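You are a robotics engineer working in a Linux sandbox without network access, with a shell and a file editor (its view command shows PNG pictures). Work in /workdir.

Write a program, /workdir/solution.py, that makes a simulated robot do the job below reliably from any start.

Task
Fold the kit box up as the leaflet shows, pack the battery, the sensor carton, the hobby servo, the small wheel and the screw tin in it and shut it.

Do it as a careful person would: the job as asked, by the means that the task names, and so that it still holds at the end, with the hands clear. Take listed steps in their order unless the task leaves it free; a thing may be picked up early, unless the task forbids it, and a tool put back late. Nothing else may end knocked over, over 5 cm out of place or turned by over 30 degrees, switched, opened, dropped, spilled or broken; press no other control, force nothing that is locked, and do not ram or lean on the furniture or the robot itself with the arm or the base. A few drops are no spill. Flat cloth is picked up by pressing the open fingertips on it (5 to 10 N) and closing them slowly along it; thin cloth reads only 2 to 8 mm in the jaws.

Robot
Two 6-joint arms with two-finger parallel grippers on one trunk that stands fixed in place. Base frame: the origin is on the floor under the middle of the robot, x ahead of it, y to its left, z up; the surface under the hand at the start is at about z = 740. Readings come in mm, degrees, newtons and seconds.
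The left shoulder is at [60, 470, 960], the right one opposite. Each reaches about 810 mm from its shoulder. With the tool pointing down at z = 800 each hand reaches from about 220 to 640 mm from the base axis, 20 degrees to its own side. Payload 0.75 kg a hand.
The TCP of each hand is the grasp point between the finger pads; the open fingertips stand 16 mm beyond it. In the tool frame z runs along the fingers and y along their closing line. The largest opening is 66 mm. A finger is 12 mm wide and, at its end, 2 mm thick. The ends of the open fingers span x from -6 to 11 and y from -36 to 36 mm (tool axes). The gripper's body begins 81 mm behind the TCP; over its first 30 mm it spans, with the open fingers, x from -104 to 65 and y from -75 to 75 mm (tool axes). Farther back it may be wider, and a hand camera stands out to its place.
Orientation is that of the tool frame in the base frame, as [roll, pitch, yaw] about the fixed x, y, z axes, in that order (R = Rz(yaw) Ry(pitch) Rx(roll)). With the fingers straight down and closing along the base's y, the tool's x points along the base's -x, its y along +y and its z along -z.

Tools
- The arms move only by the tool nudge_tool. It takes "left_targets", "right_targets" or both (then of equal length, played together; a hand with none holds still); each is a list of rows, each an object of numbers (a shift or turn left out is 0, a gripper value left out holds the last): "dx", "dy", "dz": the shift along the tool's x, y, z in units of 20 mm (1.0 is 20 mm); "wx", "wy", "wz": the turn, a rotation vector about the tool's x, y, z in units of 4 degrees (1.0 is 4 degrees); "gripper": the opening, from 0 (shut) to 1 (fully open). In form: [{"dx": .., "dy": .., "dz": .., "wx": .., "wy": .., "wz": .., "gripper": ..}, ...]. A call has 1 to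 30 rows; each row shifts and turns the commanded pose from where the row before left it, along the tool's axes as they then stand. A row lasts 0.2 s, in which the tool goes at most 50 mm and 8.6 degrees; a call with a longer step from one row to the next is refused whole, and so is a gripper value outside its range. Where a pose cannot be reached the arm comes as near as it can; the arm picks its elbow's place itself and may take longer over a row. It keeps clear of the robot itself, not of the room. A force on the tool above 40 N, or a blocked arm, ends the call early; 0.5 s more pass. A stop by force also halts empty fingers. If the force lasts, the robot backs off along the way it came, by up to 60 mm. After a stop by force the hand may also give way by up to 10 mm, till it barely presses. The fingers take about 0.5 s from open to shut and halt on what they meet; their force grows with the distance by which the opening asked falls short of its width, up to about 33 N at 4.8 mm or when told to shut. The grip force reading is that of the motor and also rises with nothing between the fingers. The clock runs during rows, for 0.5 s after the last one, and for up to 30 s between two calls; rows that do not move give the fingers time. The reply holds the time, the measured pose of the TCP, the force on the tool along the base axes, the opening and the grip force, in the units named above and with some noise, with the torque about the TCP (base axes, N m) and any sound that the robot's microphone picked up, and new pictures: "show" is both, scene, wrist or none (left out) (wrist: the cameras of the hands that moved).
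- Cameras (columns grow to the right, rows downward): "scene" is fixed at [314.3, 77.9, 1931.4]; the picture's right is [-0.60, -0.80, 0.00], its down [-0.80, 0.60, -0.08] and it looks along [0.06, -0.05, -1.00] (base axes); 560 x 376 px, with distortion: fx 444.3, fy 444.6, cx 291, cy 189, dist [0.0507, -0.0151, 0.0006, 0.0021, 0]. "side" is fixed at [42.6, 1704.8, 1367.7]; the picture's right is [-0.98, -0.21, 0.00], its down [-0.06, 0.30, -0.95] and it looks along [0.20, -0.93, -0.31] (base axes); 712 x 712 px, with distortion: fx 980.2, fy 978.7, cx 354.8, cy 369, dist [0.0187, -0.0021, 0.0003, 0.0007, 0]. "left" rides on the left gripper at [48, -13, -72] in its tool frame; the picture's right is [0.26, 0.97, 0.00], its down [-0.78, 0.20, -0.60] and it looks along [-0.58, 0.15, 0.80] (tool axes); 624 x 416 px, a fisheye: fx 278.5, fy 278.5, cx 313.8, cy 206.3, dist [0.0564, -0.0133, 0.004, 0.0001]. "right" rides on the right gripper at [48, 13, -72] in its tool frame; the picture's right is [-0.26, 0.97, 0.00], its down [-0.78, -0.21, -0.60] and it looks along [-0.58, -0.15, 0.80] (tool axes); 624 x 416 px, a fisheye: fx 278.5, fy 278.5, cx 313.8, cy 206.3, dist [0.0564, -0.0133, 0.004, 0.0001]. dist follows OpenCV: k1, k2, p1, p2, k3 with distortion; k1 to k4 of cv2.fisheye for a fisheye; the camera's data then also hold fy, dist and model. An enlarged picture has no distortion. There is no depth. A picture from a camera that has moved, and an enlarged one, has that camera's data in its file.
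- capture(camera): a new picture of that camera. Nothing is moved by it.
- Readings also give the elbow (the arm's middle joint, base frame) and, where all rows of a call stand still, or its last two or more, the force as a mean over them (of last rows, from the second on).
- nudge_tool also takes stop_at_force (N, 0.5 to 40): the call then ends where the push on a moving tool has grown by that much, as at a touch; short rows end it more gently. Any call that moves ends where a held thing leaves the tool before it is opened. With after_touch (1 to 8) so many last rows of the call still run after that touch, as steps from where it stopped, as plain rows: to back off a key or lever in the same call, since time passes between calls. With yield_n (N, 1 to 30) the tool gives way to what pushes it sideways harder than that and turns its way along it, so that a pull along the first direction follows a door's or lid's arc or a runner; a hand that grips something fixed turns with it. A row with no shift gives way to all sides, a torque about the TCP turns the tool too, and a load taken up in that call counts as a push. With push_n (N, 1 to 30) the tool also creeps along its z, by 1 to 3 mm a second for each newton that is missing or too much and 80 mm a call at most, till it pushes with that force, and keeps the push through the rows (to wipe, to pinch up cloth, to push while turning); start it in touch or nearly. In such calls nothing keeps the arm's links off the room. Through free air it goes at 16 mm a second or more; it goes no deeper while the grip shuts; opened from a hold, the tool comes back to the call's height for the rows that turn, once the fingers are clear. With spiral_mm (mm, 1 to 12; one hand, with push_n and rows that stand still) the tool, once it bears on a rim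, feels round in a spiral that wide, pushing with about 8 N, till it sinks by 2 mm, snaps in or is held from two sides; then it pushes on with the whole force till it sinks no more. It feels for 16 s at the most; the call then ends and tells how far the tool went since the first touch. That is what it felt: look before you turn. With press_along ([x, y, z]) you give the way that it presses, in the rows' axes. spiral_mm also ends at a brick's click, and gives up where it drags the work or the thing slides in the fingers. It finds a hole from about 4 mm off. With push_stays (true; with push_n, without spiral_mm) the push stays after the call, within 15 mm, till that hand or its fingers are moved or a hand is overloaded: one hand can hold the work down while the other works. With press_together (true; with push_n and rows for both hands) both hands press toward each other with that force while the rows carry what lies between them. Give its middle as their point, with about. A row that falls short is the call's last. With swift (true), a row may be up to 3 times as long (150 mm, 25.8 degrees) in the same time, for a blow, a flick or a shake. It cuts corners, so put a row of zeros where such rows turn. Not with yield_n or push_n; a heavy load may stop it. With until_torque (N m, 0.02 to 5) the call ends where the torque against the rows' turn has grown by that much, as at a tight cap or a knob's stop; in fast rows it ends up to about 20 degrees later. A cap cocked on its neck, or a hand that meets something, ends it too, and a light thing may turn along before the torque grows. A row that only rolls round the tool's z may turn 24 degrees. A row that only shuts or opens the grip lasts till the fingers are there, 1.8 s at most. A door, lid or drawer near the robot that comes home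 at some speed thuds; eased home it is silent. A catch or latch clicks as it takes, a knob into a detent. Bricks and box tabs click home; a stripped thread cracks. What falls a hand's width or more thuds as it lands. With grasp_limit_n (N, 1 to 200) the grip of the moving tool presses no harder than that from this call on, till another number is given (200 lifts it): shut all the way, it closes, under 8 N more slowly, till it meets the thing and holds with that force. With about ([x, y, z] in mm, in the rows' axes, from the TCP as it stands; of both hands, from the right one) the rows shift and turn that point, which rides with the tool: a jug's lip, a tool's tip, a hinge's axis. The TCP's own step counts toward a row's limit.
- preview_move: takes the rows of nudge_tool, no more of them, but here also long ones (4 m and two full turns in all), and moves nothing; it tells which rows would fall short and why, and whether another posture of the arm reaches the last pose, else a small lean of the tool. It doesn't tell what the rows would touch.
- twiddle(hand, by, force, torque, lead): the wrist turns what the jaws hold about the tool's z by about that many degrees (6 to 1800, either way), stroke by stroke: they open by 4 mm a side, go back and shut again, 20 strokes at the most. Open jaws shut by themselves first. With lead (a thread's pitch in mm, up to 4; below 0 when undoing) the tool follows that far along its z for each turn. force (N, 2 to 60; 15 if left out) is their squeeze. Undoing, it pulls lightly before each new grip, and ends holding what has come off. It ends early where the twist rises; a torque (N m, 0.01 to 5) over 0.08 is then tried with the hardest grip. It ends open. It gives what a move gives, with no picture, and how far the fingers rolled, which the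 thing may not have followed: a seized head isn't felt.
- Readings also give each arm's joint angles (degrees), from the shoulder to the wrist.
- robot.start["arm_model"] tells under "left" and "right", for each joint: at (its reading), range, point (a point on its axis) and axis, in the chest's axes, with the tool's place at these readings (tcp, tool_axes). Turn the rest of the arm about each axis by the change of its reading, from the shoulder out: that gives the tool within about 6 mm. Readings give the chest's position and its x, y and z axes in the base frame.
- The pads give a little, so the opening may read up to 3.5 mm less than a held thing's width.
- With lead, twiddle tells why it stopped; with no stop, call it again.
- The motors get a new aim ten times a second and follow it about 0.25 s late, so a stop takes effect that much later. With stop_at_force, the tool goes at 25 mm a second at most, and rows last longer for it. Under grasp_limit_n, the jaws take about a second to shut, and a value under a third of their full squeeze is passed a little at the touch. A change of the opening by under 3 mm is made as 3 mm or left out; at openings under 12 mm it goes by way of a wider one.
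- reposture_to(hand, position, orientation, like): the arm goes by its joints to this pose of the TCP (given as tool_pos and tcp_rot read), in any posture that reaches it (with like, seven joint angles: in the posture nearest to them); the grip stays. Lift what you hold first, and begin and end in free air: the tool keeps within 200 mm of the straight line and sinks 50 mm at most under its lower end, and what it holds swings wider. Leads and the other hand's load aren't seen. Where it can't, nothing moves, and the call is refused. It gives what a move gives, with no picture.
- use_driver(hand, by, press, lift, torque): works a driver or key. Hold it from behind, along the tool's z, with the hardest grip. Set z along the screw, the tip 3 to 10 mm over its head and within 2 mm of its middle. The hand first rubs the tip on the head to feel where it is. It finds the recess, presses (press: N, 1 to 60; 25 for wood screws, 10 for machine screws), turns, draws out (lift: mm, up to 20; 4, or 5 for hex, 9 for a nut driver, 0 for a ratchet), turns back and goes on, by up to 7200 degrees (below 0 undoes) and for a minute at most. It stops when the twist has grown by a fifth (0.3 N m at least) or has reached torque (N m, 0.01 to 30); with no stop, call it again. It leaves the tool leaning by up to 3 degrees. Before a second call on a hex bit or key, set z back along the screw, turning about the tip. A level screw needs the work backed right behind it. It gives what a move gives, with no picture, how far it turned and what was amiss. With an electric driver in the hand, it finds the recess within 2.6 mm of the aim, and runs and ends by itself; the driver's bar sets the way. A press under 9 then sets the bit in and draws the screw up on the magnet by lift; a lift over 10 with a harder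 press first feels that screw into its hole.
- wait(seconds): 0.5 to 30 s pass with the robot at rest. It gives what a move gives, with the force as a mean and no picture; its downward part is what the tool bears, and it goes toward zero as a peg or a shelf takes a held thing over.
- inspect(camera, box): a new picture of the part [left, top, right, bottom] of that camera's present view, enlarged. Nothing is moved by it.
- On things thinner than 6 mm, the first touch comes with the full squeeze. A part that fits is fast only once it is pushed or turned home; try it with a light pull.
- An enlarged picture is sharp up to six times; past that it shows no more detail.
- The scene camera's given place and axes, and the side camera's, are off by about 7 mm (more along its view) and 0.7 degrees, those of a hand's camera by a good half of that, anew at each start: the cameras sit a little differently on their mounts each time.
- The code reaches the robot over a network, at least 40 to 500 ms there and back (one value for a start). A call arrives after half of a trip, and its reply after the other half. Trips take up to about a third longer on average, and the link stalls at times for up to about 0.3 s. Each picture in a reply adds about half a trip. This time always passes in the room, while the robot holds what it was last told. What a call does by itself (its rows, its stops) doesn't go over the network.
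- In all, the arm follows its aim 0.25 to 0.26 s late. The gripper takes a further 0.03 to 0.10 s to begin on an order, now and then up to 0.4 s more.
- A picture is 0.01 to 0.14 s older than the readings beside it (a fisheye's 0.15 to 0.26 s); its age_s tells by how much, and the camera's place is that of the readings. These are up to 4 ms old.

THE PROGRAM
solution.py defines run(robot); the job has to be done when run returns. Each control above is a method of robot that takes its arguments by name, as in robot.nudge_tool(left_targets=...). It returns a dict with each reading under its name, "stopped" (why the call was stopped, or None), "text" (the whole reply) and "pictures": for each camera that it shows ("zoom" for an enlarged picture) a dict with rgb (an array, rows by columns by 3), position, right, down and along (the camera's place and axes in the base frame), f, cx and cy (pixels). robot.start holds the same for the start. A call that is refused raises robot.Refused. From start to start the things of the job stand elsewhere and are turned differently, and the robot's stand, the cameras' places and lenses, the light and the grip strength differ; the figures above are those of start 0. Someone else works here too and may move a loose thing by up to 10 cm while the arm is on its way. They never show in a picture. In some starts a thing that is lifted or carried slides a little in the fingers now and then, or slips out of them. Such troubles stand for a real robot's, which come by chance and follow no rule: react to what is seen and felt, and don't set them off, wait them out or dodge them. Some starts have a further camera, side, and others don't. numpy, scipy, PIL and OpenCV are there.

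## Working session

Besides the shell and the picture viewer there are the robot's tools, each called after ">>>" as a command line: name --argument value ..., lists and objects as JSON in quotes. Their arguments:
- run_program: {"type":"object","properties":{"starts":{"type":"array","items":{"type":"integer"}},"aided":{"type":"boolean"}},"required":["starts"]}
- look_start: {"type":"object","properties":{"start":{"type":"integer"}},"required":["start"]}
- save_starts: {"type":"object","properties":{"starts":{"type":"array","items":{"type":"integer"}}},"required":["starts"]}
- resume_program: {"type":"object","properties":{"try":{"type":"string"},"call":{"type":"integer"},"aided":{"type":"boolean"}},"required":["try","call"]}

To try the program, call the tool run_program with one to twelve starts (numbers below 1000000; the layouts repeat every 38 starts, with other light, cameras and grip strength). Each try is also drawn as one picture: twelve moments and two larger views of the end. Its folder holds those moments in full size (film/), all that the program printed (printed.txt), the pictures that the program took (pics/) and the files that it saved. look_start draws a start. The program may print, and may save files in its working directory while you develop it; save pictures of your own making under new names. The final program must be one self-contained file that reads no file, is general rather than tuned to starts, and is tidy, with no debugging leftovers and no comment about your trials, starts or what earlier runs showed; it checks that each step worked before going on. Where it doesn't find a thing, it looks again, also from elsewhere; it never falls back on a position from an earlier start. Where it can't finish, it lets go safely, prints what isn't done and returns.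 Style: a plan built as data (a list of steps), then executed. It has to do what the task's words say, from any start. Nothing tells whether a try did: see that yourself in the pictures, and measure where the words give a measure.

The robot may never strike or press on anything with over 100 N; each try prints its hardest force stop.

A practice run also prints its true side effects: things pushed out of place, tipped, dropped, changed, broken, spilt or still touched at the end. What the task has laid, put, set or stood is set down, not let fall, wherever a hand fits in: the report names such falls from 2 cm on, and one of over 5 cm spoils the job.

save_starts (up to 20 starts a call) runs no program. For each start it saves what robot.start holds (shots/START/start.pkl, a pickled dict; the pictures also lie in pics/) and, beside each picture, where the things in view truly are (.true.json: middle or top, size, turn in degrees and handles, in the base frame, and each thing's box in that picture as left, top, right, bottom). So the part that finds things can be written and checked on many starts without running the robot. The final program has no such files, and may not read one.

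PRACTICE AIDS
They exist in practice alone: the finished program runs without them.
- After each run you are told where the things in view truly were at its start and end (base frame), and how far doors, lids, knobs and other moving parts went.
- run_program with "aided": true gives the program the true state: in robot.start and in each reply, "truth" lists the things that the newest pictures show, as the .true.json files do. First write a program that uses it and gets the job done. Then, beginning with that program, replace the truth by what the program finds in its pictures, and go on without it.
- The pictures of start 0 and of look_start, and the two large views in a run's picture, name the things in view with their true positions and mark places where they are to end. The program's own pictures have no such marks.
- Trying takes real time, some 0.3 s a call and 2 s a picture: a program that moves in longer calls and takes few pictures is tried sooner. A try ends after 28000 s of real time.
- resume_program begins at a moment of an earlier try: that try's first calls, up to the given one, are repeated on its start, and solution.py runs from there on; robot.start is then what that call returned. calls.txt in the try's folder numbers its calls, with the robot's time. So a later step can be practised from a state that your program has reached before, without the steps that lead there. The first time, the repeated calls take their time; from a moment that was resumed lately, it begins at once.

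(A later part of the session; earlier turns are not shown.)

```bash
cd /workdir && sed -n 292,346p src/h_job.py; cat src/a_geom.py src/b_arm.py
```

```text
        if abs(arm.width + 1.5 - item.width) > 5:
            raise Failed('the %s is not properly in the fingers' % item.name)
        return arm, R.T @ (middle - p)

    def carry(self, item, arm, offset, to, R, before_setting_down=None):
        """Carries a gripped thing low, rising only to pass over the box, and sets it down."""
        (p0, R0), p1 = arm.pose(), to - R @ offset
        turn, steps = Z * (arm.heading(p1, R) - arm.heading(p0, R0)), np.linspace(0, 1, 9)
        path = p0 + np.outer(steps, p1 - p0)
        heights = np.interp(distance_to(path, footprint(self.box)) - item.radius, (25, 90), (HIGH + 23, 36))
        try:
            self.move(arm, [Way(p0 + Z * 12, R0, step=6)] + [
                arm.eased(Way(vec(*p[:2], TABLE + h), rot(turn * t) @ R0)) for p, h, t in zip(path, heights, steps)],
                step=25, laden=True)
            if before_setting_down:
                to, R = before_setting_down()
                p1 = to - R @ offset
            self.move(arm, [arm.eased(Way(vec(*p1[:2], TABLE + heights[-1]), R)), Way(p1 + Z * 10, R, step=12),
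                            Way(p1 - Z, R, push=-3 * Z, step=3)], laden=True)
            if abs(arm.width + 1.5 - item.width) > 6:
                raise Failed('the %s slipped from the fingers' % item.name)
        except Failed:
            item.at[:2] = arm.tip()[:2]
            self.put_back(arm, p0, R0, item)
            raise
        self.move(arm, [Way(p1, R, min(OPENING, item.width + 10), dwell=3), Way(p1 + Z * 25, R, step=8),
                        arm.eased(Way(vec(*p1[:2], TABLE + 95), R))], step=20)
        item.at = vec(*to[:2], item.at[2])

    def put_back(self, arm, p, R, item):
        """Sets a thing that is still in the fingers down where it was taken."""
        if arm.width > item.width / 2:
            self.move(arm, [Way(p + Z * 30, R), Way(p, R, step=5)], HIGH + 23)
            item.at[:2] = p[:2]

    # -- the steps

    def work_place(self, y):
        return vec(self.work_x, self.near * y, 90 + 90 * self.near)

    def clear(self, y):
        """Moves the things that lie where the blank and the fingers will pass."""
        sweep = between(self.box, self.work_place(y), 4)
        keep_out = [np.vstack([footprint(box) for box in sweep]), sweep[-1].point(np.c_[WORK_ROOM, np.zeros(len(WORK_ROOM))])]

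        def in_the_way(item):
            return any(distance_to([item.at], outline)[0] < item.radius + 4 for outline in keep_out)

        for item in self.items.values():
            if item.at is not None and in_the_way(item):
                arm = self.spot(item)
                if in_the_way(item):
                    arm, offset = self.grasp(item)
                    self.carry(item, arm, offset, self.free_place(item, arm, keep_out), arm.goal[1])

import re

import cv2
import numpy as np
from scipy.optimize import least_squares
from scipy.spatial.transform import Rotation

TABLE = 740.0
X, Y, Z = np.eye(3)


class Failed(Exception):
    """A step did not work and could not be put right."""


def vec(*a):
    return np.array(a, float)


def unit(v):
    v = np.asarray(v, float)
    return v / (np.linalg.norm(v, axis=-1, keepdims=True) + 1e-12)


def rot(w):
    """Rotation matrix of a rotation vector in degrees."""
    return cv2.Rodrigues(np.radians(np.asarray(w, float)))[0]


def rotvec(R):
    return Rotation.from_matrix(R).as_rotvec(degrees=True)


def nearest_rotation(A):
    u, _, v = np.linalg.svd(np.asarray(A, float))
    return u @ v


def sind(a):
    return np.sin(np.radians(a))


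def cosd(a):
    return np.cos(np.radians(a))


def wrap(a, period=360.0):
    return (a + period / 2) % period - period / 2


def aim(fingers, camera):
    """Tool axes with the fingers along one direction and the camera on the side of another."""
    z = unit(fingers)
    x = unit(camera - np.dot(camera, z) * z)
    return np.column_stack([x, np.cross(z, x), z])


# ---------------------------------------------------------------- the arms

JOINTS = [0, 1, 3, 4, 5, 6]
TIP = vec(3.3, 0, 16.5)                        # middle of the shut fingertips, tool axes
OPENING = 66.0
LINK_KG = vec(.8, .35, .4, .12, .65)
SAG = vec(0, .155, .125, .5, .3, 0)            # degrees that a joint gives per N m of weight
BAND = vec(.08, .08, .25, .14, .2, .14)        # degrees that a joint trails its aim ...
BAND_LOAD = vec(0, .09, .055, 0, 0, 0)         # ... and more per N m that it bears
GIVE = vec(.78, .18, .23, .65, .3, 3.)         # degrees per N m of push
WRIST = vec(3.4, 0, 216.2)                     # from the wrist to the fingertips, tool axes
STRETCH = 592.0                                # the wrist's farthest easy distance from the shoulder


class Way:
    """A point of a path: fingertip place, tool axes, opening (mm) and push (N)."""

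    def __init__(self, p, R, grip=None, push=(0, 0, 0), step=None, dwell=0):
        self.p, self.R, self.grip, self.push = np.array(p, float), R, grip, np.array(push, float)
        self.step, self.dwell = step, dwell


class Arm:
    """Kinematics of one arm, as the motors read it and as calibrated against the blank."""

    def __init__(self, name, start):
        self.name = name
        self.side = 1 if name == 'left' else -1
        model = start['arm_model'][name]
        chest, axes = np.array(start['chest position']), np.array(start['chest axes']).T
        self.home = np.array(model['at'])[JOINTS]
        self.limits = np.array(model['range'])[JOINTS]
        self.points = np.array(model['point'])[JOINTS] @ axes.T + chest
        self.axes = unit(np.array(model['axis'])[JOINTS] @ axes.T)
        self.tool = axes @ nearest_rotation(np.array(model['tool_axes']).T)
        self.tip0 = axes @ model['tcp'] + chest + self.tool @ TIP
        self.forget()
        self.read(start)
        self.aimed = self.q + self.lead(self.q, np.zeros(6))
        self.trend = np.zeros(6)
        self.push = np.zeros(3)
        self.grip = self.width
        self.goal = self.pose()

    def forget(self):
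        """Drops the calibration."""
        self.offset, self.droop, self.shift = np.zeros(6), np.zeros(6), np.zeros(3)
        self.mount, self.nudge = np.zeros(6), np.zeros(3)

    def chain(self, q):
        """Fingertip, tool axes, and a point and the direction of each joint's axis."""
        R, t, P, A = np.eye(3), np.zeros(3), np.empty((6, 3)), np.empty((6, 3))
        for i in range(6):
            P[i], A[i] = R @ self.points[i] + t, R @ self.axes[i]
            D = rot(A[i] * (q[i] - self.home[i]))
            R, t = D @ R, D @ (t - P[i]) + P[i]
        return R @ self.tip0 + t, R @ self.tool, P, A

    def weight(self, q):
        """Torque of the arm's own weight on each joint, N m."""
        p, R, P, A = self.chain(q)
        mids = np.vstack([(P[1:5] + P[2:6]) / 2, p + R @ vec(-18, 0, -116)])
        borne = np.triu(np.ones((6, 5)), -1) * LINK_KG * 9.81e-3
        arm = (borne[:, :, None] * (mids[None] - P[:, None])).sum(1)
        return A[:, 1] * arm[:, 0] - A[:, 0] * arm[:, 1]

    def fk(self, q, true=True):
        if not true:
            return self.chain(q)[:2]
        p, R = self.chain(q + self.offset + self.droop * self.weight(q))[:2]
        return p + self.shift + self.nudge, R

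    def ik(self, p, R, q, true=True):
        """Joint angles for a pose, found from q on; None if it is out of reach."""
        q = np.array(q, float)
        for _ in range(25):
            p0, R0 = self.fk(q, true)
            miss = np.r_[p - p0, np.radians(rotvec(R @ R0.T)) * 200]
            if np.abs(miss).max() < .03:
                return q
            tip, _, P, A = self.chain(q)
            J = np.r_[np.cross(A, tip - P).T, A.T * 200]
            step = np.degrees(J.T @ np.linalg.solve(J @ J.T + np.eye(6), miss))
            q += step * min(1, 25 / np.abs(step).max())
        return None

    def lead(self, q, trend, push=np.zeros(3)):
        """How far the aim must lie beyond q to make up for weight, friction and a push."""
        load = self.weight(q)
        tip, _, P, A = self.chain(q)
        torque = np.cross(A, tip - P) @ push / 1000
        return -SAG * load + (BAND + BAND_LOAD * np.abs(load)) * trend + GIVE * torque

    def read(self, reply):
        R = Rotation.from_euler('xyz', reply[self.name + '_tcp_rot'], degrees=True).as_matrix()
        self.reading = np.array(reply[self.name + '_tool_pos'], float), R
        q = np.array(reply[self.name + '_joint angles'])[JOINTS]
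        fine = self.ik(self.reading[0] + R @ TIP, R, q, true=False)
        self.q = fine if fine is not None and np.abs(fine - q).max() < 1.5 else q
        self.width = reply[self.name + '_gripper_width']
        self.force = np.array(reply.get(self.name + '_mean force', reply[self.name + '_force']), float)

    def pose(self):
        return self.fk(self.q)

    def tip(self):
        return self.pose()[0]

    def stations(self, ways, step):
        """Cuts a path into rows: joint angles, opening and push for each."""
        (p0, R0), q, grip, push = self.pose(), self.q, self.grip, self.push
        out = []
        for way in ways:
            turn = rotvec(way.R @ R0.T)
            stride = way.step or step
            n = int(np.ceil(max(np.linalg.norm(way.p - p0) / stride,
                                np.linalg.norm(turn) / min(6.5, stride * .6), 1e-3)))
            grip = grip if way.grip is None else way.grip
            for t in np.arange(1, n + 1) / n:
                nxt = self.ik(p0 + t * (way.p - p0), rot(turn * t) @ R0, q)
                if nxt is None or not self.allowed(nxt) or np.abs(nxt - q).max() > 30:
                    raise Failed('the %s arm cannot reach %s' % (self.name, np.round(way.p)))
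                q = nxt
                out.append((q, grip, push + t * (way.push - push)))
            out += [out[-1]] * way.dwell
            p0, R0, push = way.p, way.R, way.push
        return out

    def eased(self, way):
        """The way itself, or if that is too far, with the hand leaning back toward the shoulder."""
        axis = np.cross(unit((way.p - self.points[1]) * (1, 1, 0)), Z)
        for angle in range(0, 50, 3):
            R = rot(axis * angle) @ way.R
            wrist = way.p - R @ WRIST - self.points[1]
            far = np.linalg.norm(wrist)
            if far < STRETCH and np.degrees(np.arccos(wrist[2] / far) - np.arccos(far / 606)) < 75:
                break
        return Way(way.p, R, way.grip, way.push, way.step, way.dwell)

    def heading(self, p, R):
        """The compass angle of the hand's camera, counted on from the shoulder's side as the wrist turns."""
        inward = np.degrees(np.arctan2(*(p - self.points[1])[1::-1])) + 180
        return inward + wrap(np.degrees(np.arctan2(R[1, 0], R[0, 0])) - inward)

    def route(self, way, height):
        """Ways up, across at a height above the table and down to a way, turning as the wrist allows."""
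        p, R = self.pose()
        top = max(TABLE + height, min(p[2], way.p[2]))
        up = [Way(p + Z, R, step=.5)] if self.push.any() else []
        up += [self.eased(Way(vec(*p[:2], top), R))] if p[2] < top - 8 else []
        down = [self.eased(Way(vec(*way.p[:2], top), way.R, way.grip))] if way.p[2] < top - 8 else []
        try:
            self.stations(up + down + [way], 40)
        except Failed:
            middle = vec(*(p + way.p)[:2] / 2, top)
            up.append(self.eased(Way(middle, aim(-Z, self.points[1] - middle))))
        return up + down + [way]

    def allowed(self, q):
        return bool(np.all(q > self.limits[:, 0] + 3) and np.all(q < self.limits[:, 1] - 3))

    def row_to(self, aimed, grip):
        """The row that takes the commanded pose to these joint angles, or as far as a row goes."""
        (p0, R0), (p1, R1) = self.fk(self.aimed, False), self.fk(aimed, False)
        shift, turn = R0.T @ (p1 - R1 @ TIP - p0 + R0 @ TIP), rotvec(R0.T @ R1)
        over = max(np.linalg.norm(shift) / 49, np.linalg.norm(turn) / 8.4)
        if over > 1:
            return self.row_to(self.aimed + (aimed - self.aimed) * .95 / over, grip)
        self.aimed, self.grip = aimed, grip
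        values = np.r_[shift / 20, turn / 4, np.clip(grip / OPENING, 0, 1)]
        return dict(zip(('dx', 'dy', 'dz', 'wx', 'wy', 'wz', 'gripper'), map(float, values)))


class Hands:
    """Moves the two arms along paths of their true fingertips."""

    def __init__(self, robot):
        self.robot = robot
        self.left, self.right = Arm('left', robot.start), Arm('right', robot.start)
        self.arms = self.left, self.right
        self.reply, self.clicks = robot.start, 0

    def call(self, tool, **args):
        reply = getattr(self.robot, tool)(**args)
        if 'left_tool_pos' in reply:
            self.reply = reply
            self.clicks += str(reply.get('heard')).count('click')
            for arm in self.arms:
                arm.read(reply)
        return reply

    def play(self, tracks, laden=False, **options):
        """Plays lists of stations. Card that slips from the fingers ends a call, but not the path."""
        n, first = max(map(len, tracks.values())), 0
        while first < n:
            rows = {}
            for arm, track in tracks.items():
                rows[arm.name + '_targets'], last = [], arm.q if not first else track[min(first, len(track)) - 1][0]
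                for i in range(first, min(n, first + 30)):
                    q, grip, arm.push = track[min(i, len(track) - 1)]
                    arm.trend, last = np.clip(arm.trend + (q - last) / .1, -1, 1), q
                    rows[arm.name + '_targets'].append(arm.row_to(q + arm.lead(q, arm.trend, arm.push), grip))
            extra = {k: v for k, v in options.items() if k != 'show' or first + 30 >= n}
            reply = self.call('nudge_tool', **rows, **extra)
            stop = reply['stopped'] or any('out of reach' in key for key in reply) and 'a hand fell short of its way'
            if stop:
                for arm in tracks:
                    arm.trend, arm.push = np.zeros(6), np.zeros(3)
                    arm.aimed = arm.q + arm.lead(arm.q, arm.trend)
                slip = re.search(r'row (\d+).*left the tool', stop)
                if laden or not slip:
                    raise Failed(stop)
            first += max(1, int(slip[1]) - 1) if stop else 30

    def move(self, paths, step=35, brace=None, **options):
        """paths: for each arm a Way or a list of them; step: mm a row; brace: a hand that pushes against them."""
        paths = {arm: ways if isinstance(ways, list) else [ways] for arm, ways in paths.items()}
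        tracks = {arm: arm.stations(ways, step) for arm, ways in paths.items()}
        if brace:
            track, = tracks.values()
            tracks[brace] = [(brace.q, brace.grip, vec(*-.6 * push[:2], brace.push[2])) for _, _, push in track]
        for arm, ways in paths.items():
            arm.goal = ways[-1].p, ways[-1].R
        self.play(tracks, **options)

    def swing(self, arm, p, R, like):
        """Goes by the joints to a pose in the posture near 'like'; the commanded pose is then exactly known."""
        q = arm.ik(p, R, like)
        if q is None or not arm.allowed(q):
            raise Failed('the %s arm cannot reach %s' % (arm.name, np.round(p)))
        arm.trend, arm.push = np.sign(q - arm.q), np.zeros(3)
        aimed = q + arm.lead(q, arm.trend)
        tip, axes = arm.fk(aimed, False)
        self.call('reposture_to', hand=arm.name, position=list(map(float, tip - axes @ TIP)),
                  orientation=list(map(float, Rotation.from_matrix(axes).as_euler('xyz', degrees=True))),
                  like=list(map(float, np.insert(aimed, 2, 0))))
        arm.aimed, arm.goal = aimed, (np.array(p, float), R)
```

```bash
cd /workdir && cat src/g_paths.py src/f_items.py
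```

```text
# ---------------------------------------------------------------- paths that fold card
# A crease keeps about 0.6 of the angle at which it was held, so each is bent well past its goal.

LID = LID_END - END - WALL
HIGH = 55.0                                    # height of the folded walls
KEEPS = .6


def polar(r, angle):
    return r * vec(cosd(angle), sind(angle))


def lean(box, toward, angle, camera):
    """Tool axes of a hand that leans toward one side of the box with its camera on another."""
    return box.R @ aim(-Z * cosd(angle) - vec(*toward, 0) * sind(angle), vec(*camera, 0))


def finger_reach(R, sign, toward, height=None):
    """How far a finger stands out from its tip's inner edge in a direction: at the tip, or at a height over it."""
    edges = np.array([(x, sign * y, 0) for x in (4.9, -4.9) for y in (0, 2.5)]) @ R.T
    if height is not None:
        slopes = np.array([(x, sign * y, -1) for x in (.21, -.35) for y in (.09, .42)]) @ R.T
        edges = edges + slopes * ((height - edges[:, 2]) / slopes[:, 2])[:, None]
    return (edges @ toward).max()


def touching(p, R, force=0, **options):
    """The way at which the lowest corner of the shut fingertips lies on a level face at p."""
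    return Way(p + R[:, 0] * 4.85 * np.clip(R[2, 0] / .2, -1, 1), R, 0, -Z * force, **options)


def moment(length, angle, rest=0):
    """What a crease of this length takes to bend, N mm."""
    return length * max(1.05, .67 + .0065 * angle) * np.clip((angle - rest) / (10 + .7 * rest), 0, 1)


class Cut:
    """The upright plane across a crease that lies on the table; u points outward, the fingers close along it."""

    def __init__(self, box, at, out, camera, pitch=0):
        self.origin, self.u, self.camera = box.point(*at, 0), box.R @ vec(*out, 0), box.R @ vec(*camera, 0)
        self.upright = aim(-Z * cosd(pitch) - self.camera * sind(pitch), self.camera)
        self.corner = 4.85 * np.tan(np.radians(pitch))

    def v(self, u, z):
        return self.u * u + Z * z

    def R(self, tilt):
        return rot(np.cross(Z, self.u) * tilt) @ self.upright

    def way(self, u, z, tilt, half, push=(0, 0), **options):
        """The hand leans outward by tilt; the point (u, z) lies outward of the fingertips' middle by half."""
        R = self.R(tilt)
        p = self.origin + self.v(u - half * cosd(tilt), z + half * sind(tilt)) - R[:, 2] * self.corner
        return Way(p, R, push=self.v(*push), **options)

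    def finger(self, arm, side):
        """Where the outer (1) or the inner (-1) fingertip is, as (u, z)."""
        p, R = arm.pose()
        p = p + R[:, 1] * np.sign(R[:, 1] @ self.u) * side * arm.width / 2 + R[:, 2] * self.corner - self.origin
        return vec(p @ self.u, p[2])

    def bent(self, arm):
        """The angle of a panel that lies against the outer finger."""
        u, z = self.finger(arm, 1) + (1.5, -CARD / 2)
        return np.degrees(np.arctan2(z, u) + np.arcsin(CARD / 2 / np.hypot(u, z)))


def pinch_ways(cut, width, rest, turn, landed=8.5):
    """One fingertip pins the card inside the crease, the other grips the panel's cut edge and swings it up."""
    inside, rise, wide = 8.5, width * sind(rest), min(OPENING, width + 15)

    def at(z, tilt, opening, force=0, pull=0, **options):
        return cut.way(-inside, z + 2.5 * sind(max(tilt, 0)), -tilt, -opening / 2, (-pull, -force), **options)

    def span(tilt):
        return landed * cosd(tilt) + np.sqrt(width ** 2 - (rise + landed * sind(tilt)) ** 2)

    land = [at(12 + rise, -2, wide, grip=wide), at(5, -2, wide, step=4), at(CARD, -2, wide, 24, step=1)]
    swing = [at(CARD, -2, span(0), 29, 4, grip=span(0) - 13, step=3, dwell=4), at(CARD, 4, span(4) - 1, 29, 4, step=4),
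             at(CARD, turn, span(turn) - 3, 27, 6, step=7, dwell=6),
             at(CARD + 2, turn * .8, wide, grip=wide, step=5), at(10, turn / 2, wide, step=8), at(45, 0, wide)]
    return land, swing


def bend_ways(cut, width, length, rest, most, press):
    """The outer finger pushes a raised panel over by its edge, then by its face; and the way back."""
    def way(q, push=(0, 0), **options):
        return cut.way(*q, 4, OPENING / 2, push, **options)

    def at(angle, depth, share=1., down=0., extra=0., **options):
        under, M = vec(0, CARD / 2) + polar(CARD / 2, angle - 90), moment(length, angle, rest)
        if angle <= 90:
            inward = max(M / width, np.interp(angle, (35, 60), (6, 0)))
            q = under + polar(width, angle) - (0, depth)
            push = vec(-inward, max(0, M / width - inward * sind(angle)) * cosd(angle) - down)
        else:
            q = under + polar(width - depth, angle)
            push = (polar(1, angle + 90) - polar(min(.5, (angle - 90) / 100), angle)) * M / (width - depth)
        return way(q, push * share + polar(extra, angle + 90), **options)

    depth = min(14, width * sind(rest) - 1)
    u, z = polar(width, min(rest, 90)) - (0, depth)
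    bend = [way((u + 7, z + depth + 15), grip=OPENING), way((u + 7, z + 3), step=10), way((u + 6, z), step=3),
            at(rest, depth, step=2.5, dwell=1)]
    for angle in np.linspace(rest, most, int((most - rest) / 7) + 2)[1:]:
        bend.append(at(angle, np.interp(angle, (55, 90), (depth, 14)),
                       down=np.interp(angle, (45, 65), (0, 4 * (depth < 13))), step=8))
    if press:
        bend.append(at(most + 1, 14, extra=press, step=.25))
    end = KEEPS * most
    back = [at(angle, 14, .8 * (angle - end) / (most - end), step=12) for angle in np.linspace(most, end, 7)[1:]]
    u = max(0, width * cosd(end)) + 10
    return bend, back + [way((u, width - 14), step=10), way((u, width + 25))]


def square_ways(cut):
    """The outer finger nudges a wall that leans outward upright."""
    def at(u, z, force=0, **options):
        return cut.way(u, z, 4, OPENING / 2, (-force, 0), **options)
    return [at(18, 72, grip=OPENING), at(18, 38, step=12), at(-2, 38, 3, step=4, dwell=4), at(10, 38, step=4), at(12, 75)]


def ear_ways(box, side, end, rest, most=148, r=44., height=14.):
    """One finger sweeps a side wall's ear inward, low down; and the way back."""
    R = Cut(box, (0, 0), (side, 0), (0, end), 20).R(6)
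    sign = np.sign(R[:, 1] @ box.R[:, 0] * side)

    def finger(p, opening, **options):
        return Way(p - R[:, 1] * sign * opening / 2, R, opening, **options)

    def at(angle, opening, share, off=0., **options):
        ahead = box.R @ vec(-side * cosd(angle), -end * sind(angle), 0)
        reach = max(finger_reach(R, sign, ahead), finger_reach(R, sign, ahead, 50 - height))
        p = box.point(side * (SIDE - r * sind(angle)), end * (EAR + r * cosd(angle)), height)
        push = ahead * share * moment(47, angle + 45) / r
        return finger(p - ahead * (reach + CARD / 2 + off), opening, push=push, **options)

    outside = box.point(side * (SIDE + 54), end * (EAR + np.interp(rest, (-62, -45), (2, 30))), height)
    bend = [finger(outside + Z * 65, OPENING), finger(outside, OPENING),
            finger(box.point(side * (SIDE + 25), end * (EAR + 34), height), OPENING, step=10)]
    bend += [at(a, np.interp(a, (10, 70), (OPENING, 30)), 1, step=9) for a in np.linspace(0, most, 14)]
    last = KEEPS * most - 5
    back = [at(a, 30, .9 * (a - last) / (most - last), step=14) for a in np.linspace(most, last, 5)[1:]]
    clear = at(last, 30, 0, 8)
    return bend, back + [clear, Way(clear.p + Z * 60, R)]


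def inner_point(front, over, r, off=0.):
    """A point on the inner wall's outer face, r from its crease; over: the sum of the two upper creases."""
    return (vec(0, CARD / 2) + polar(WALL, front) + polar(6.7, front + over / 2) + polar(r, front + over)
            + polar(CARD / 2 + off, front + over - 90))


def raise_ways(cut, rise):
    """The outer finger pushes front wall and inner wall up together by the raised far edge."""
    def at(u, z, push=(0, 0), tilt=4, **options):
        return cut.way(u, z, tilt, OPENING / 2, push, **options)

    length, depth = 109., min(12, rise - .5)
    ways = [at(length + 8, rise + 35, grip=OPENING), at(length + 8, rise - depth + 3, step=10),
            at(length + 7, rise - depth, step=3), at(length, rise - depth, (-6, 0), step=2.5, dwell=2)]
    for angle in np.linspace(np.degrees(rise / length), 60, 8)[1:]:
        inward = np.interp(angle, (20, 50), (6, 3))
        push = -inward, (2 - inward * sind(angle)) / cosd(angle) - 2 * (angle > 35)
        q = polar(length, angle) - (0, np.interp(angle, (35, 60), (depth, 12)))
        ways.append(at(*q, push, step=5 if angle < 15 else 8))
    for front, over, tilt in ((70, 10, 6), (85, 15, 10), (88, 25, 14), (88, 40, 18)):
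        past = front + over > 90
        r = 50 - 14 * past
        q = inner_point(front, over, r) - (0, 14 * (not past))
        ways.append(at(*q, polar(230 / (r + 6 + WALL * cosd(over)), front + over + 90), tilt, step=10))
    ways[-1].dwell = 8
    return ways + [at(10, 85, tilt=10, step=14), at(50, 85, step=14), at(80, 80, step=14), at(80, 130)]


def roll_ways(cut, front, over, r=38.):
    """The inner finger rolls the inner wall over the ears while the outer one backs the front wall."""
    def at(front, over, tilt, force, opening=None, off=0., **options):
        angle = front + over
        q = inner_point(front, over, r, off) if angle > 90 else inner_point(front, over, 50.1, off) - (0, 50.1 - r)
        q = q + (2.3, -1) if angle < 155 else q
        opening = opening or (2 - q[0]) / cosd(tilt)
        return cut.way(*q, tilt, -opening / 2, polar(force, angle + 90), grip=opening, **options)

    def behind(front, force=0, off=0., **options):
        q = polar(38, front) + polar(CARD / 2 + off, front - 90) + (0, CARD / 2)
        return cut.way(*q, 45, OPENING / 2, polar(force, front + 90), grip=OPENING, **options)

    if over < 55:
        first = at(front, over, 24, 0, OPENING, 9)
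        ways = [Way(first.p + Z * 40, first.R, OPENING), first, at(front, over, 24, 1, OPENING, step=4)]
        ways += [at(a, b, 24, force, opening, step=step, dwell=2 * (b in (55, 92))) for a, b, force, opening, step in (
            (68, over + 8, 2.5, OPENING, 10), (82, 35, 3.5, OPENING, 10), (88, 55, 6, OPENING, 8),
            (88, 75, 8, OPENING, 7), (88, 92, 10, 60, 7), (89, 110, 10, None, 5)) if a >= front and b > over]
    else:
        first = behind(front, 0, 6, step=10)
        ways = [Way(first.p + cut.v(45, 45), first.R, OPENING), first, behind(65, 3, step=5), behind(78, 5, step=5),
                behind(88, 6, step=5, dwell=2), at(89, 92, 30, 3, step=7), at(89, 110, 22, 5, step=5)]
    return ways + [at(90, 135, 16, 8, step=5, dwell=2), at(90, 155, 8, 4, step=5), at(90, 170, 0, 0, step=4, dwell=1)]


def clamp_way(cut, tilt, z, lift=0):
    """The fingers shut on the double wall; leaning outward, they draw the inner wall up."""
    return cut.way(-3.3, z, tilt, 0, (0, lift), grip=0, step=4, dwell=5)


def lid_point(back, lid, r, off=0.):
    """A point (y, z) on the lid's middle plane, r from its crease and off toward its inner side."""
    return vec(END, CARD / 2) + polar(WALL, back) + polar(r, back + lid) + polar(off, back + lid + 90)


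def loosen_ways(box, near, most=56):
    """The lid is lifted by its flap and put back, after which its edge stands clear of the table."""
    cut = Cut(box, (0, 0), (0, 1), (near, 0))

    def at(angle, **options):
        q = lid_point(angle / 2, angle / 2, LID) + polar(22, 90 + angle / 4)
        return cut.way(*q, -angle / 4, 0, **options)

    grasp = [Way(at(0).p + Z * 60, at(0).R, 54), at(0, step=10), at(0, grip=0, dwell=6)]
    lift = [at(angle, step=14) for angle in np.linspace(0, most, 6)[1:]]
    free = at(most * KEEPS, grip=60, dwell=2)
    return grasp, lift, [at(most * KEEPS, step=14), free, Way(free.p + box.R @ vec(0, 10, 70), at(0).R, step=14)]


def lid_ways(box, near, rest):
    """One finger pushes the lid up by its edge, then over by its face, while the other backs the back wall."""
    R = Cut(box, (0, 0), (0, 1), (near, 0)).R(30)
    rear = np.sign(R[:, 1] @ box.R[:, 1])

    def at(back, lid, r, opening, push=(0, 0), off=0., **options):
        ahead = box.R @ vec(0, *polar(1, max(back + lid, 85) + 90))
        if back + lid > 85:
            p = box.point(0, *lid_point(back, lid, r, -CARD / 2)) - ahead * (finger_reach(R, -rear, ahead) + off)
        else:
            p = box.point(0, *lid_point(back, lid, LID + 1, -CARD / 2)) - Z * (LID - r)
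            p = p - ahead * (finger_reach(R, -rear, ahead, LID - r) + off)
        if lid > 60:
            opening = min(opening, (END + 2.5 - box.local(p)[1]) / cosd(30))
        return Way(p + R[:, 1] * rear * opening / 2, R, opening, box.R @ vec(0, *push), **options)

    start = sum(rest)
    if start < 60:
        r = LID - min(25, lid_point(*rest, LID)[1] - 9)
        first = at(*rest, r, 0, off=32)
        over = [Way(first.p + Z * 90, R, 0), first, at(*rest, r, 0, off=16, step=6),
                at(*rest, r, 0, (-3, 0), off=5, step=3, dwell=2)]
        for angle in np.linspace(start, 90, 13)[1:]:
            push = np.interp(angle, (30, 60), (-3, -1.5)), np.interp(angle, (10, 30), (.7, 0))
            over.append(at(angle * .8, angle * .2, np.interp(angle, (60, 90), (r, 130)),
                           np.interp(angle, (40, 80), (0, OPENING)), push, max(0, 6 - angle / 4),
                           step=8 if angle < 20 else 16))
    else:
        first = at(*rest, 120, OPENING, off=30)
        over = [Way(first.p + box.R @ vec(0, 30, 50), R, OPENING), first, at(*rest, 110, OPENING, (-1, 0), step=8)]
    over += [at(82, 20, 90, OPENING, (-2, 0), step=14), at(88, 24, 52, OPENING, (-3, -1), step=12),
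             at(90, 32, 52, OPENING, (-4.5, -1), step=5, dwell=3)]
    down = [at(90, lid, r, OPENING, polar(3.8, 180 + lid) - (1, 0), step=4) for lid, r in ((45, 54), (58, 56), (71, 57))]
    return over + down[:2], down[2]


def tuck_ways(box, near, flap, lid=71, r=26.):
    """The shut fingers bend the flap in under the half-shut lid and lead it behind the front wall."""
    R = Cut(box, (0, 0), (0, -1), (near, 0)).R(27)
    inner = np.sign(R[:, 1] @ box.R[:, 1])

    def at(lid, flap, force=0., down=0., off=0., **options):
        angle = 90 + lid + flap
        ahead = box.R @ vec(0, *polar(1, angle + 90))
        p = box.point(0, *(lid_point(90, lid, LID) + polar(r, angle) + polar(CARD / 2 + off, angle - 90)))
        return Way(p - ahead * finger_reach(R, inner, ahead), R, 0, box.R @ vec(0, force, -down), **options)

    last = 183 - lid
    ways = [at(lid, flap, off=30), at(lid, flap, step=6)]
    ways += [at(lid, a, np.interp(a, (flap, last), (2, 12)), step=4) for a in np.linspace(flap, last, 5)[1:]]
    ways[-1].dwell = 4
    return ways + [at(a, 183 - a, 12, 1, step=5) for a in (76, 80.5)]


# ---------------------------------------------------------------- the things to pack

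# log(red / green) and log(blue / green), less those of the table
HUES = {'table': (0, 0), 'grey': (.23, -.27), 'green': (-.5, -.68), 'red': (1.05, -.5), 'yellow': (.36, -1.05),
        'blue': (-.08, .33)}


class Plan:
    """A picture laid flat on a level, as maps of how much each cell has of each colour."""

    def __init__(self, view, low, high, cell, height):
        self.low, self.cell = vec(*low), cell
        xs, ys = (np.arange(a, b, cell) for a, b in zip(low, high))
        self.grid = np.stack(np.broadcast_arrays(xs[:, None], ys[None], TABLE + height), -1)
        uv = view.project(self.grid)
        seen = view.inside(uv) & (unit(self.grid - view.p) @ view.R[:, 2] > .3)
        log = np.log(view.sample(view.rgb, uv) + 6)
        hue = log[..., ::2] - log[..., 1:2] - view.table_hue
        near = np.exp(-np.linalg.norm(hue[..., None, :] - np.array(list(HUES.values())), axis=-1) / .06)
        self.maps = dict(zip(HUES, np.moveaxis(near / near.sum(-1, keepdims=True) * seen[..., None], -1, 0)))
        table, size = self.maps['table'], (int(160 / cell),) * 2
        level = (cv2.blur(log[..., 1] * table, size) + .01 * view.table_level) / (cv2.blur(table, size) + .01)
        bright = np.clip((log[..., 1] - level + .5) / .4, 0, 1)
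        self.maps['white'], self.maps['black'] = self.maps['grey'] * bright, self.maps['grey'] * (1 - bright)
        self.maps['table'] = table * np.clip((log[..., 1] - level + 1.5) / .4, 0, 1)

    def of(self, colours):
        return sum(self.maps[c] for c in colours.split()).astype(np.float32)


class Item:
    """A thing to pack. The fingers close along its y; marks: colours and half sizes of what shows from above."""

    def __init__(self, name, width, radius, marks, slot, period=180, grasp=0., sure=.5):
        self.name, self.width, self.radius, self.marks, self.slot = name, width, radius, marks, slot
        self.period, self.grasp, self.sure = period, grasp, sure
        self.at, self.score = None, 0.

    def stencils(self, yaw, cell):
        """For each mark, the weight of each cell around the thing's middle."""
        s = np.arange(-int((self.radius + 8) / cell), int((self.radius + 8) / cell) + 1) * cell
        x, y = np.moveaxis(np.stack(np.meshgrid(s, s, indexing='ij'), -1) @ rot(Z * yaw)[:2, :2], -1, 0)
        taken = np.zeros(x.shape)
        for colours, shapes in self.marks:
            depth = np.max([r[0] - np.hypot(x, y) if len(r) == 1 else np.minimum(r[1] - np.abs(x - r[0]), r[2] - np.abs(y))
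                            for r in shapes], 0)
            part = np.clip(depth / cell + .5, 0, 1) * (1 - taken)
            taken += part
            yield colours, (part / part.sum()).astype(np.float32)

    def match(self, plan, yaws):
        """The best place and turn of the thing in a plan, and how well it fits there (0 to 1)."""
        best = (-1,)
        for yaw in yaws if self.period else [0.]:
            fits = [cv2.filter2D(plan.of(colours), -1, stencil, borderType=cv2.BORDER_CONSTANT)
                    for colours, stencil in self.stencils(yaw, plan.cell)]
            score = np.prod(np.maximum(fits, 1e-4), 0) ** (1 / len(fits))
            i = np.unravel_index(score.argmax(), score.shape)
            best = max(best, (score[i], *plan.grid[i][:2], yaw))
        return vec(*best[1:]), best[0]

    def find(self, view, low, high):
        """Looks for the thing between two corners, first coarsely."""
        at, _ = self.match(Plan(view, low, high, 3., 16), np.arange(0, self.period, 20.))
        plan = Plan(view, at[:2] - 60, at[:2] + 60, 1., 16)
        at, _ = self.match(plan, np.arange(0, self.period, 8.))
        return self.match(plan, at[2] + np.arange(-6, 7, 1.5))


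def make_items():
    """Slots: away from the robot, toward its left, and whether the fingers close across the box."""
    ground = 'table white'
    return [Item('battery', 35, 40, [('green white', [(0, 28, 12)]), ('green', [(0, 33.5, 17.5)]),
                                     (ground, [(0, 39, 23)])], (-30, 0, False)),
            Item('sensor carton', 44, 38, [('red white', [(0, 26, 16)]), ('red', [(0, 30.5, 22.5)]),
                                           (ground, [(0, 36, 28)])], (36, 46, True)),
            Item('hobby servo', 40, 33, [('blue white', [(-8, 11, 16)]), ('blue', [(-4, 18.5, 20.5), (6, 2, 27)]),
                                         (ground, [(-4, 24, 27)])], (-37, 52, True), 360, -8),
            Item('small wheel', 54, 28, [('yellow', [(18.5,)]), ('black', [(27,)]), (ground, [(33,)])],
                 (33, -44, True), 0),
            Item('screw tin', 47, 25, [('grey', [(15,)]), ('white', [(23.5,)]), ('table', [(30,)])],
                 (-36, -52, True), 0, sure=.8)]
```

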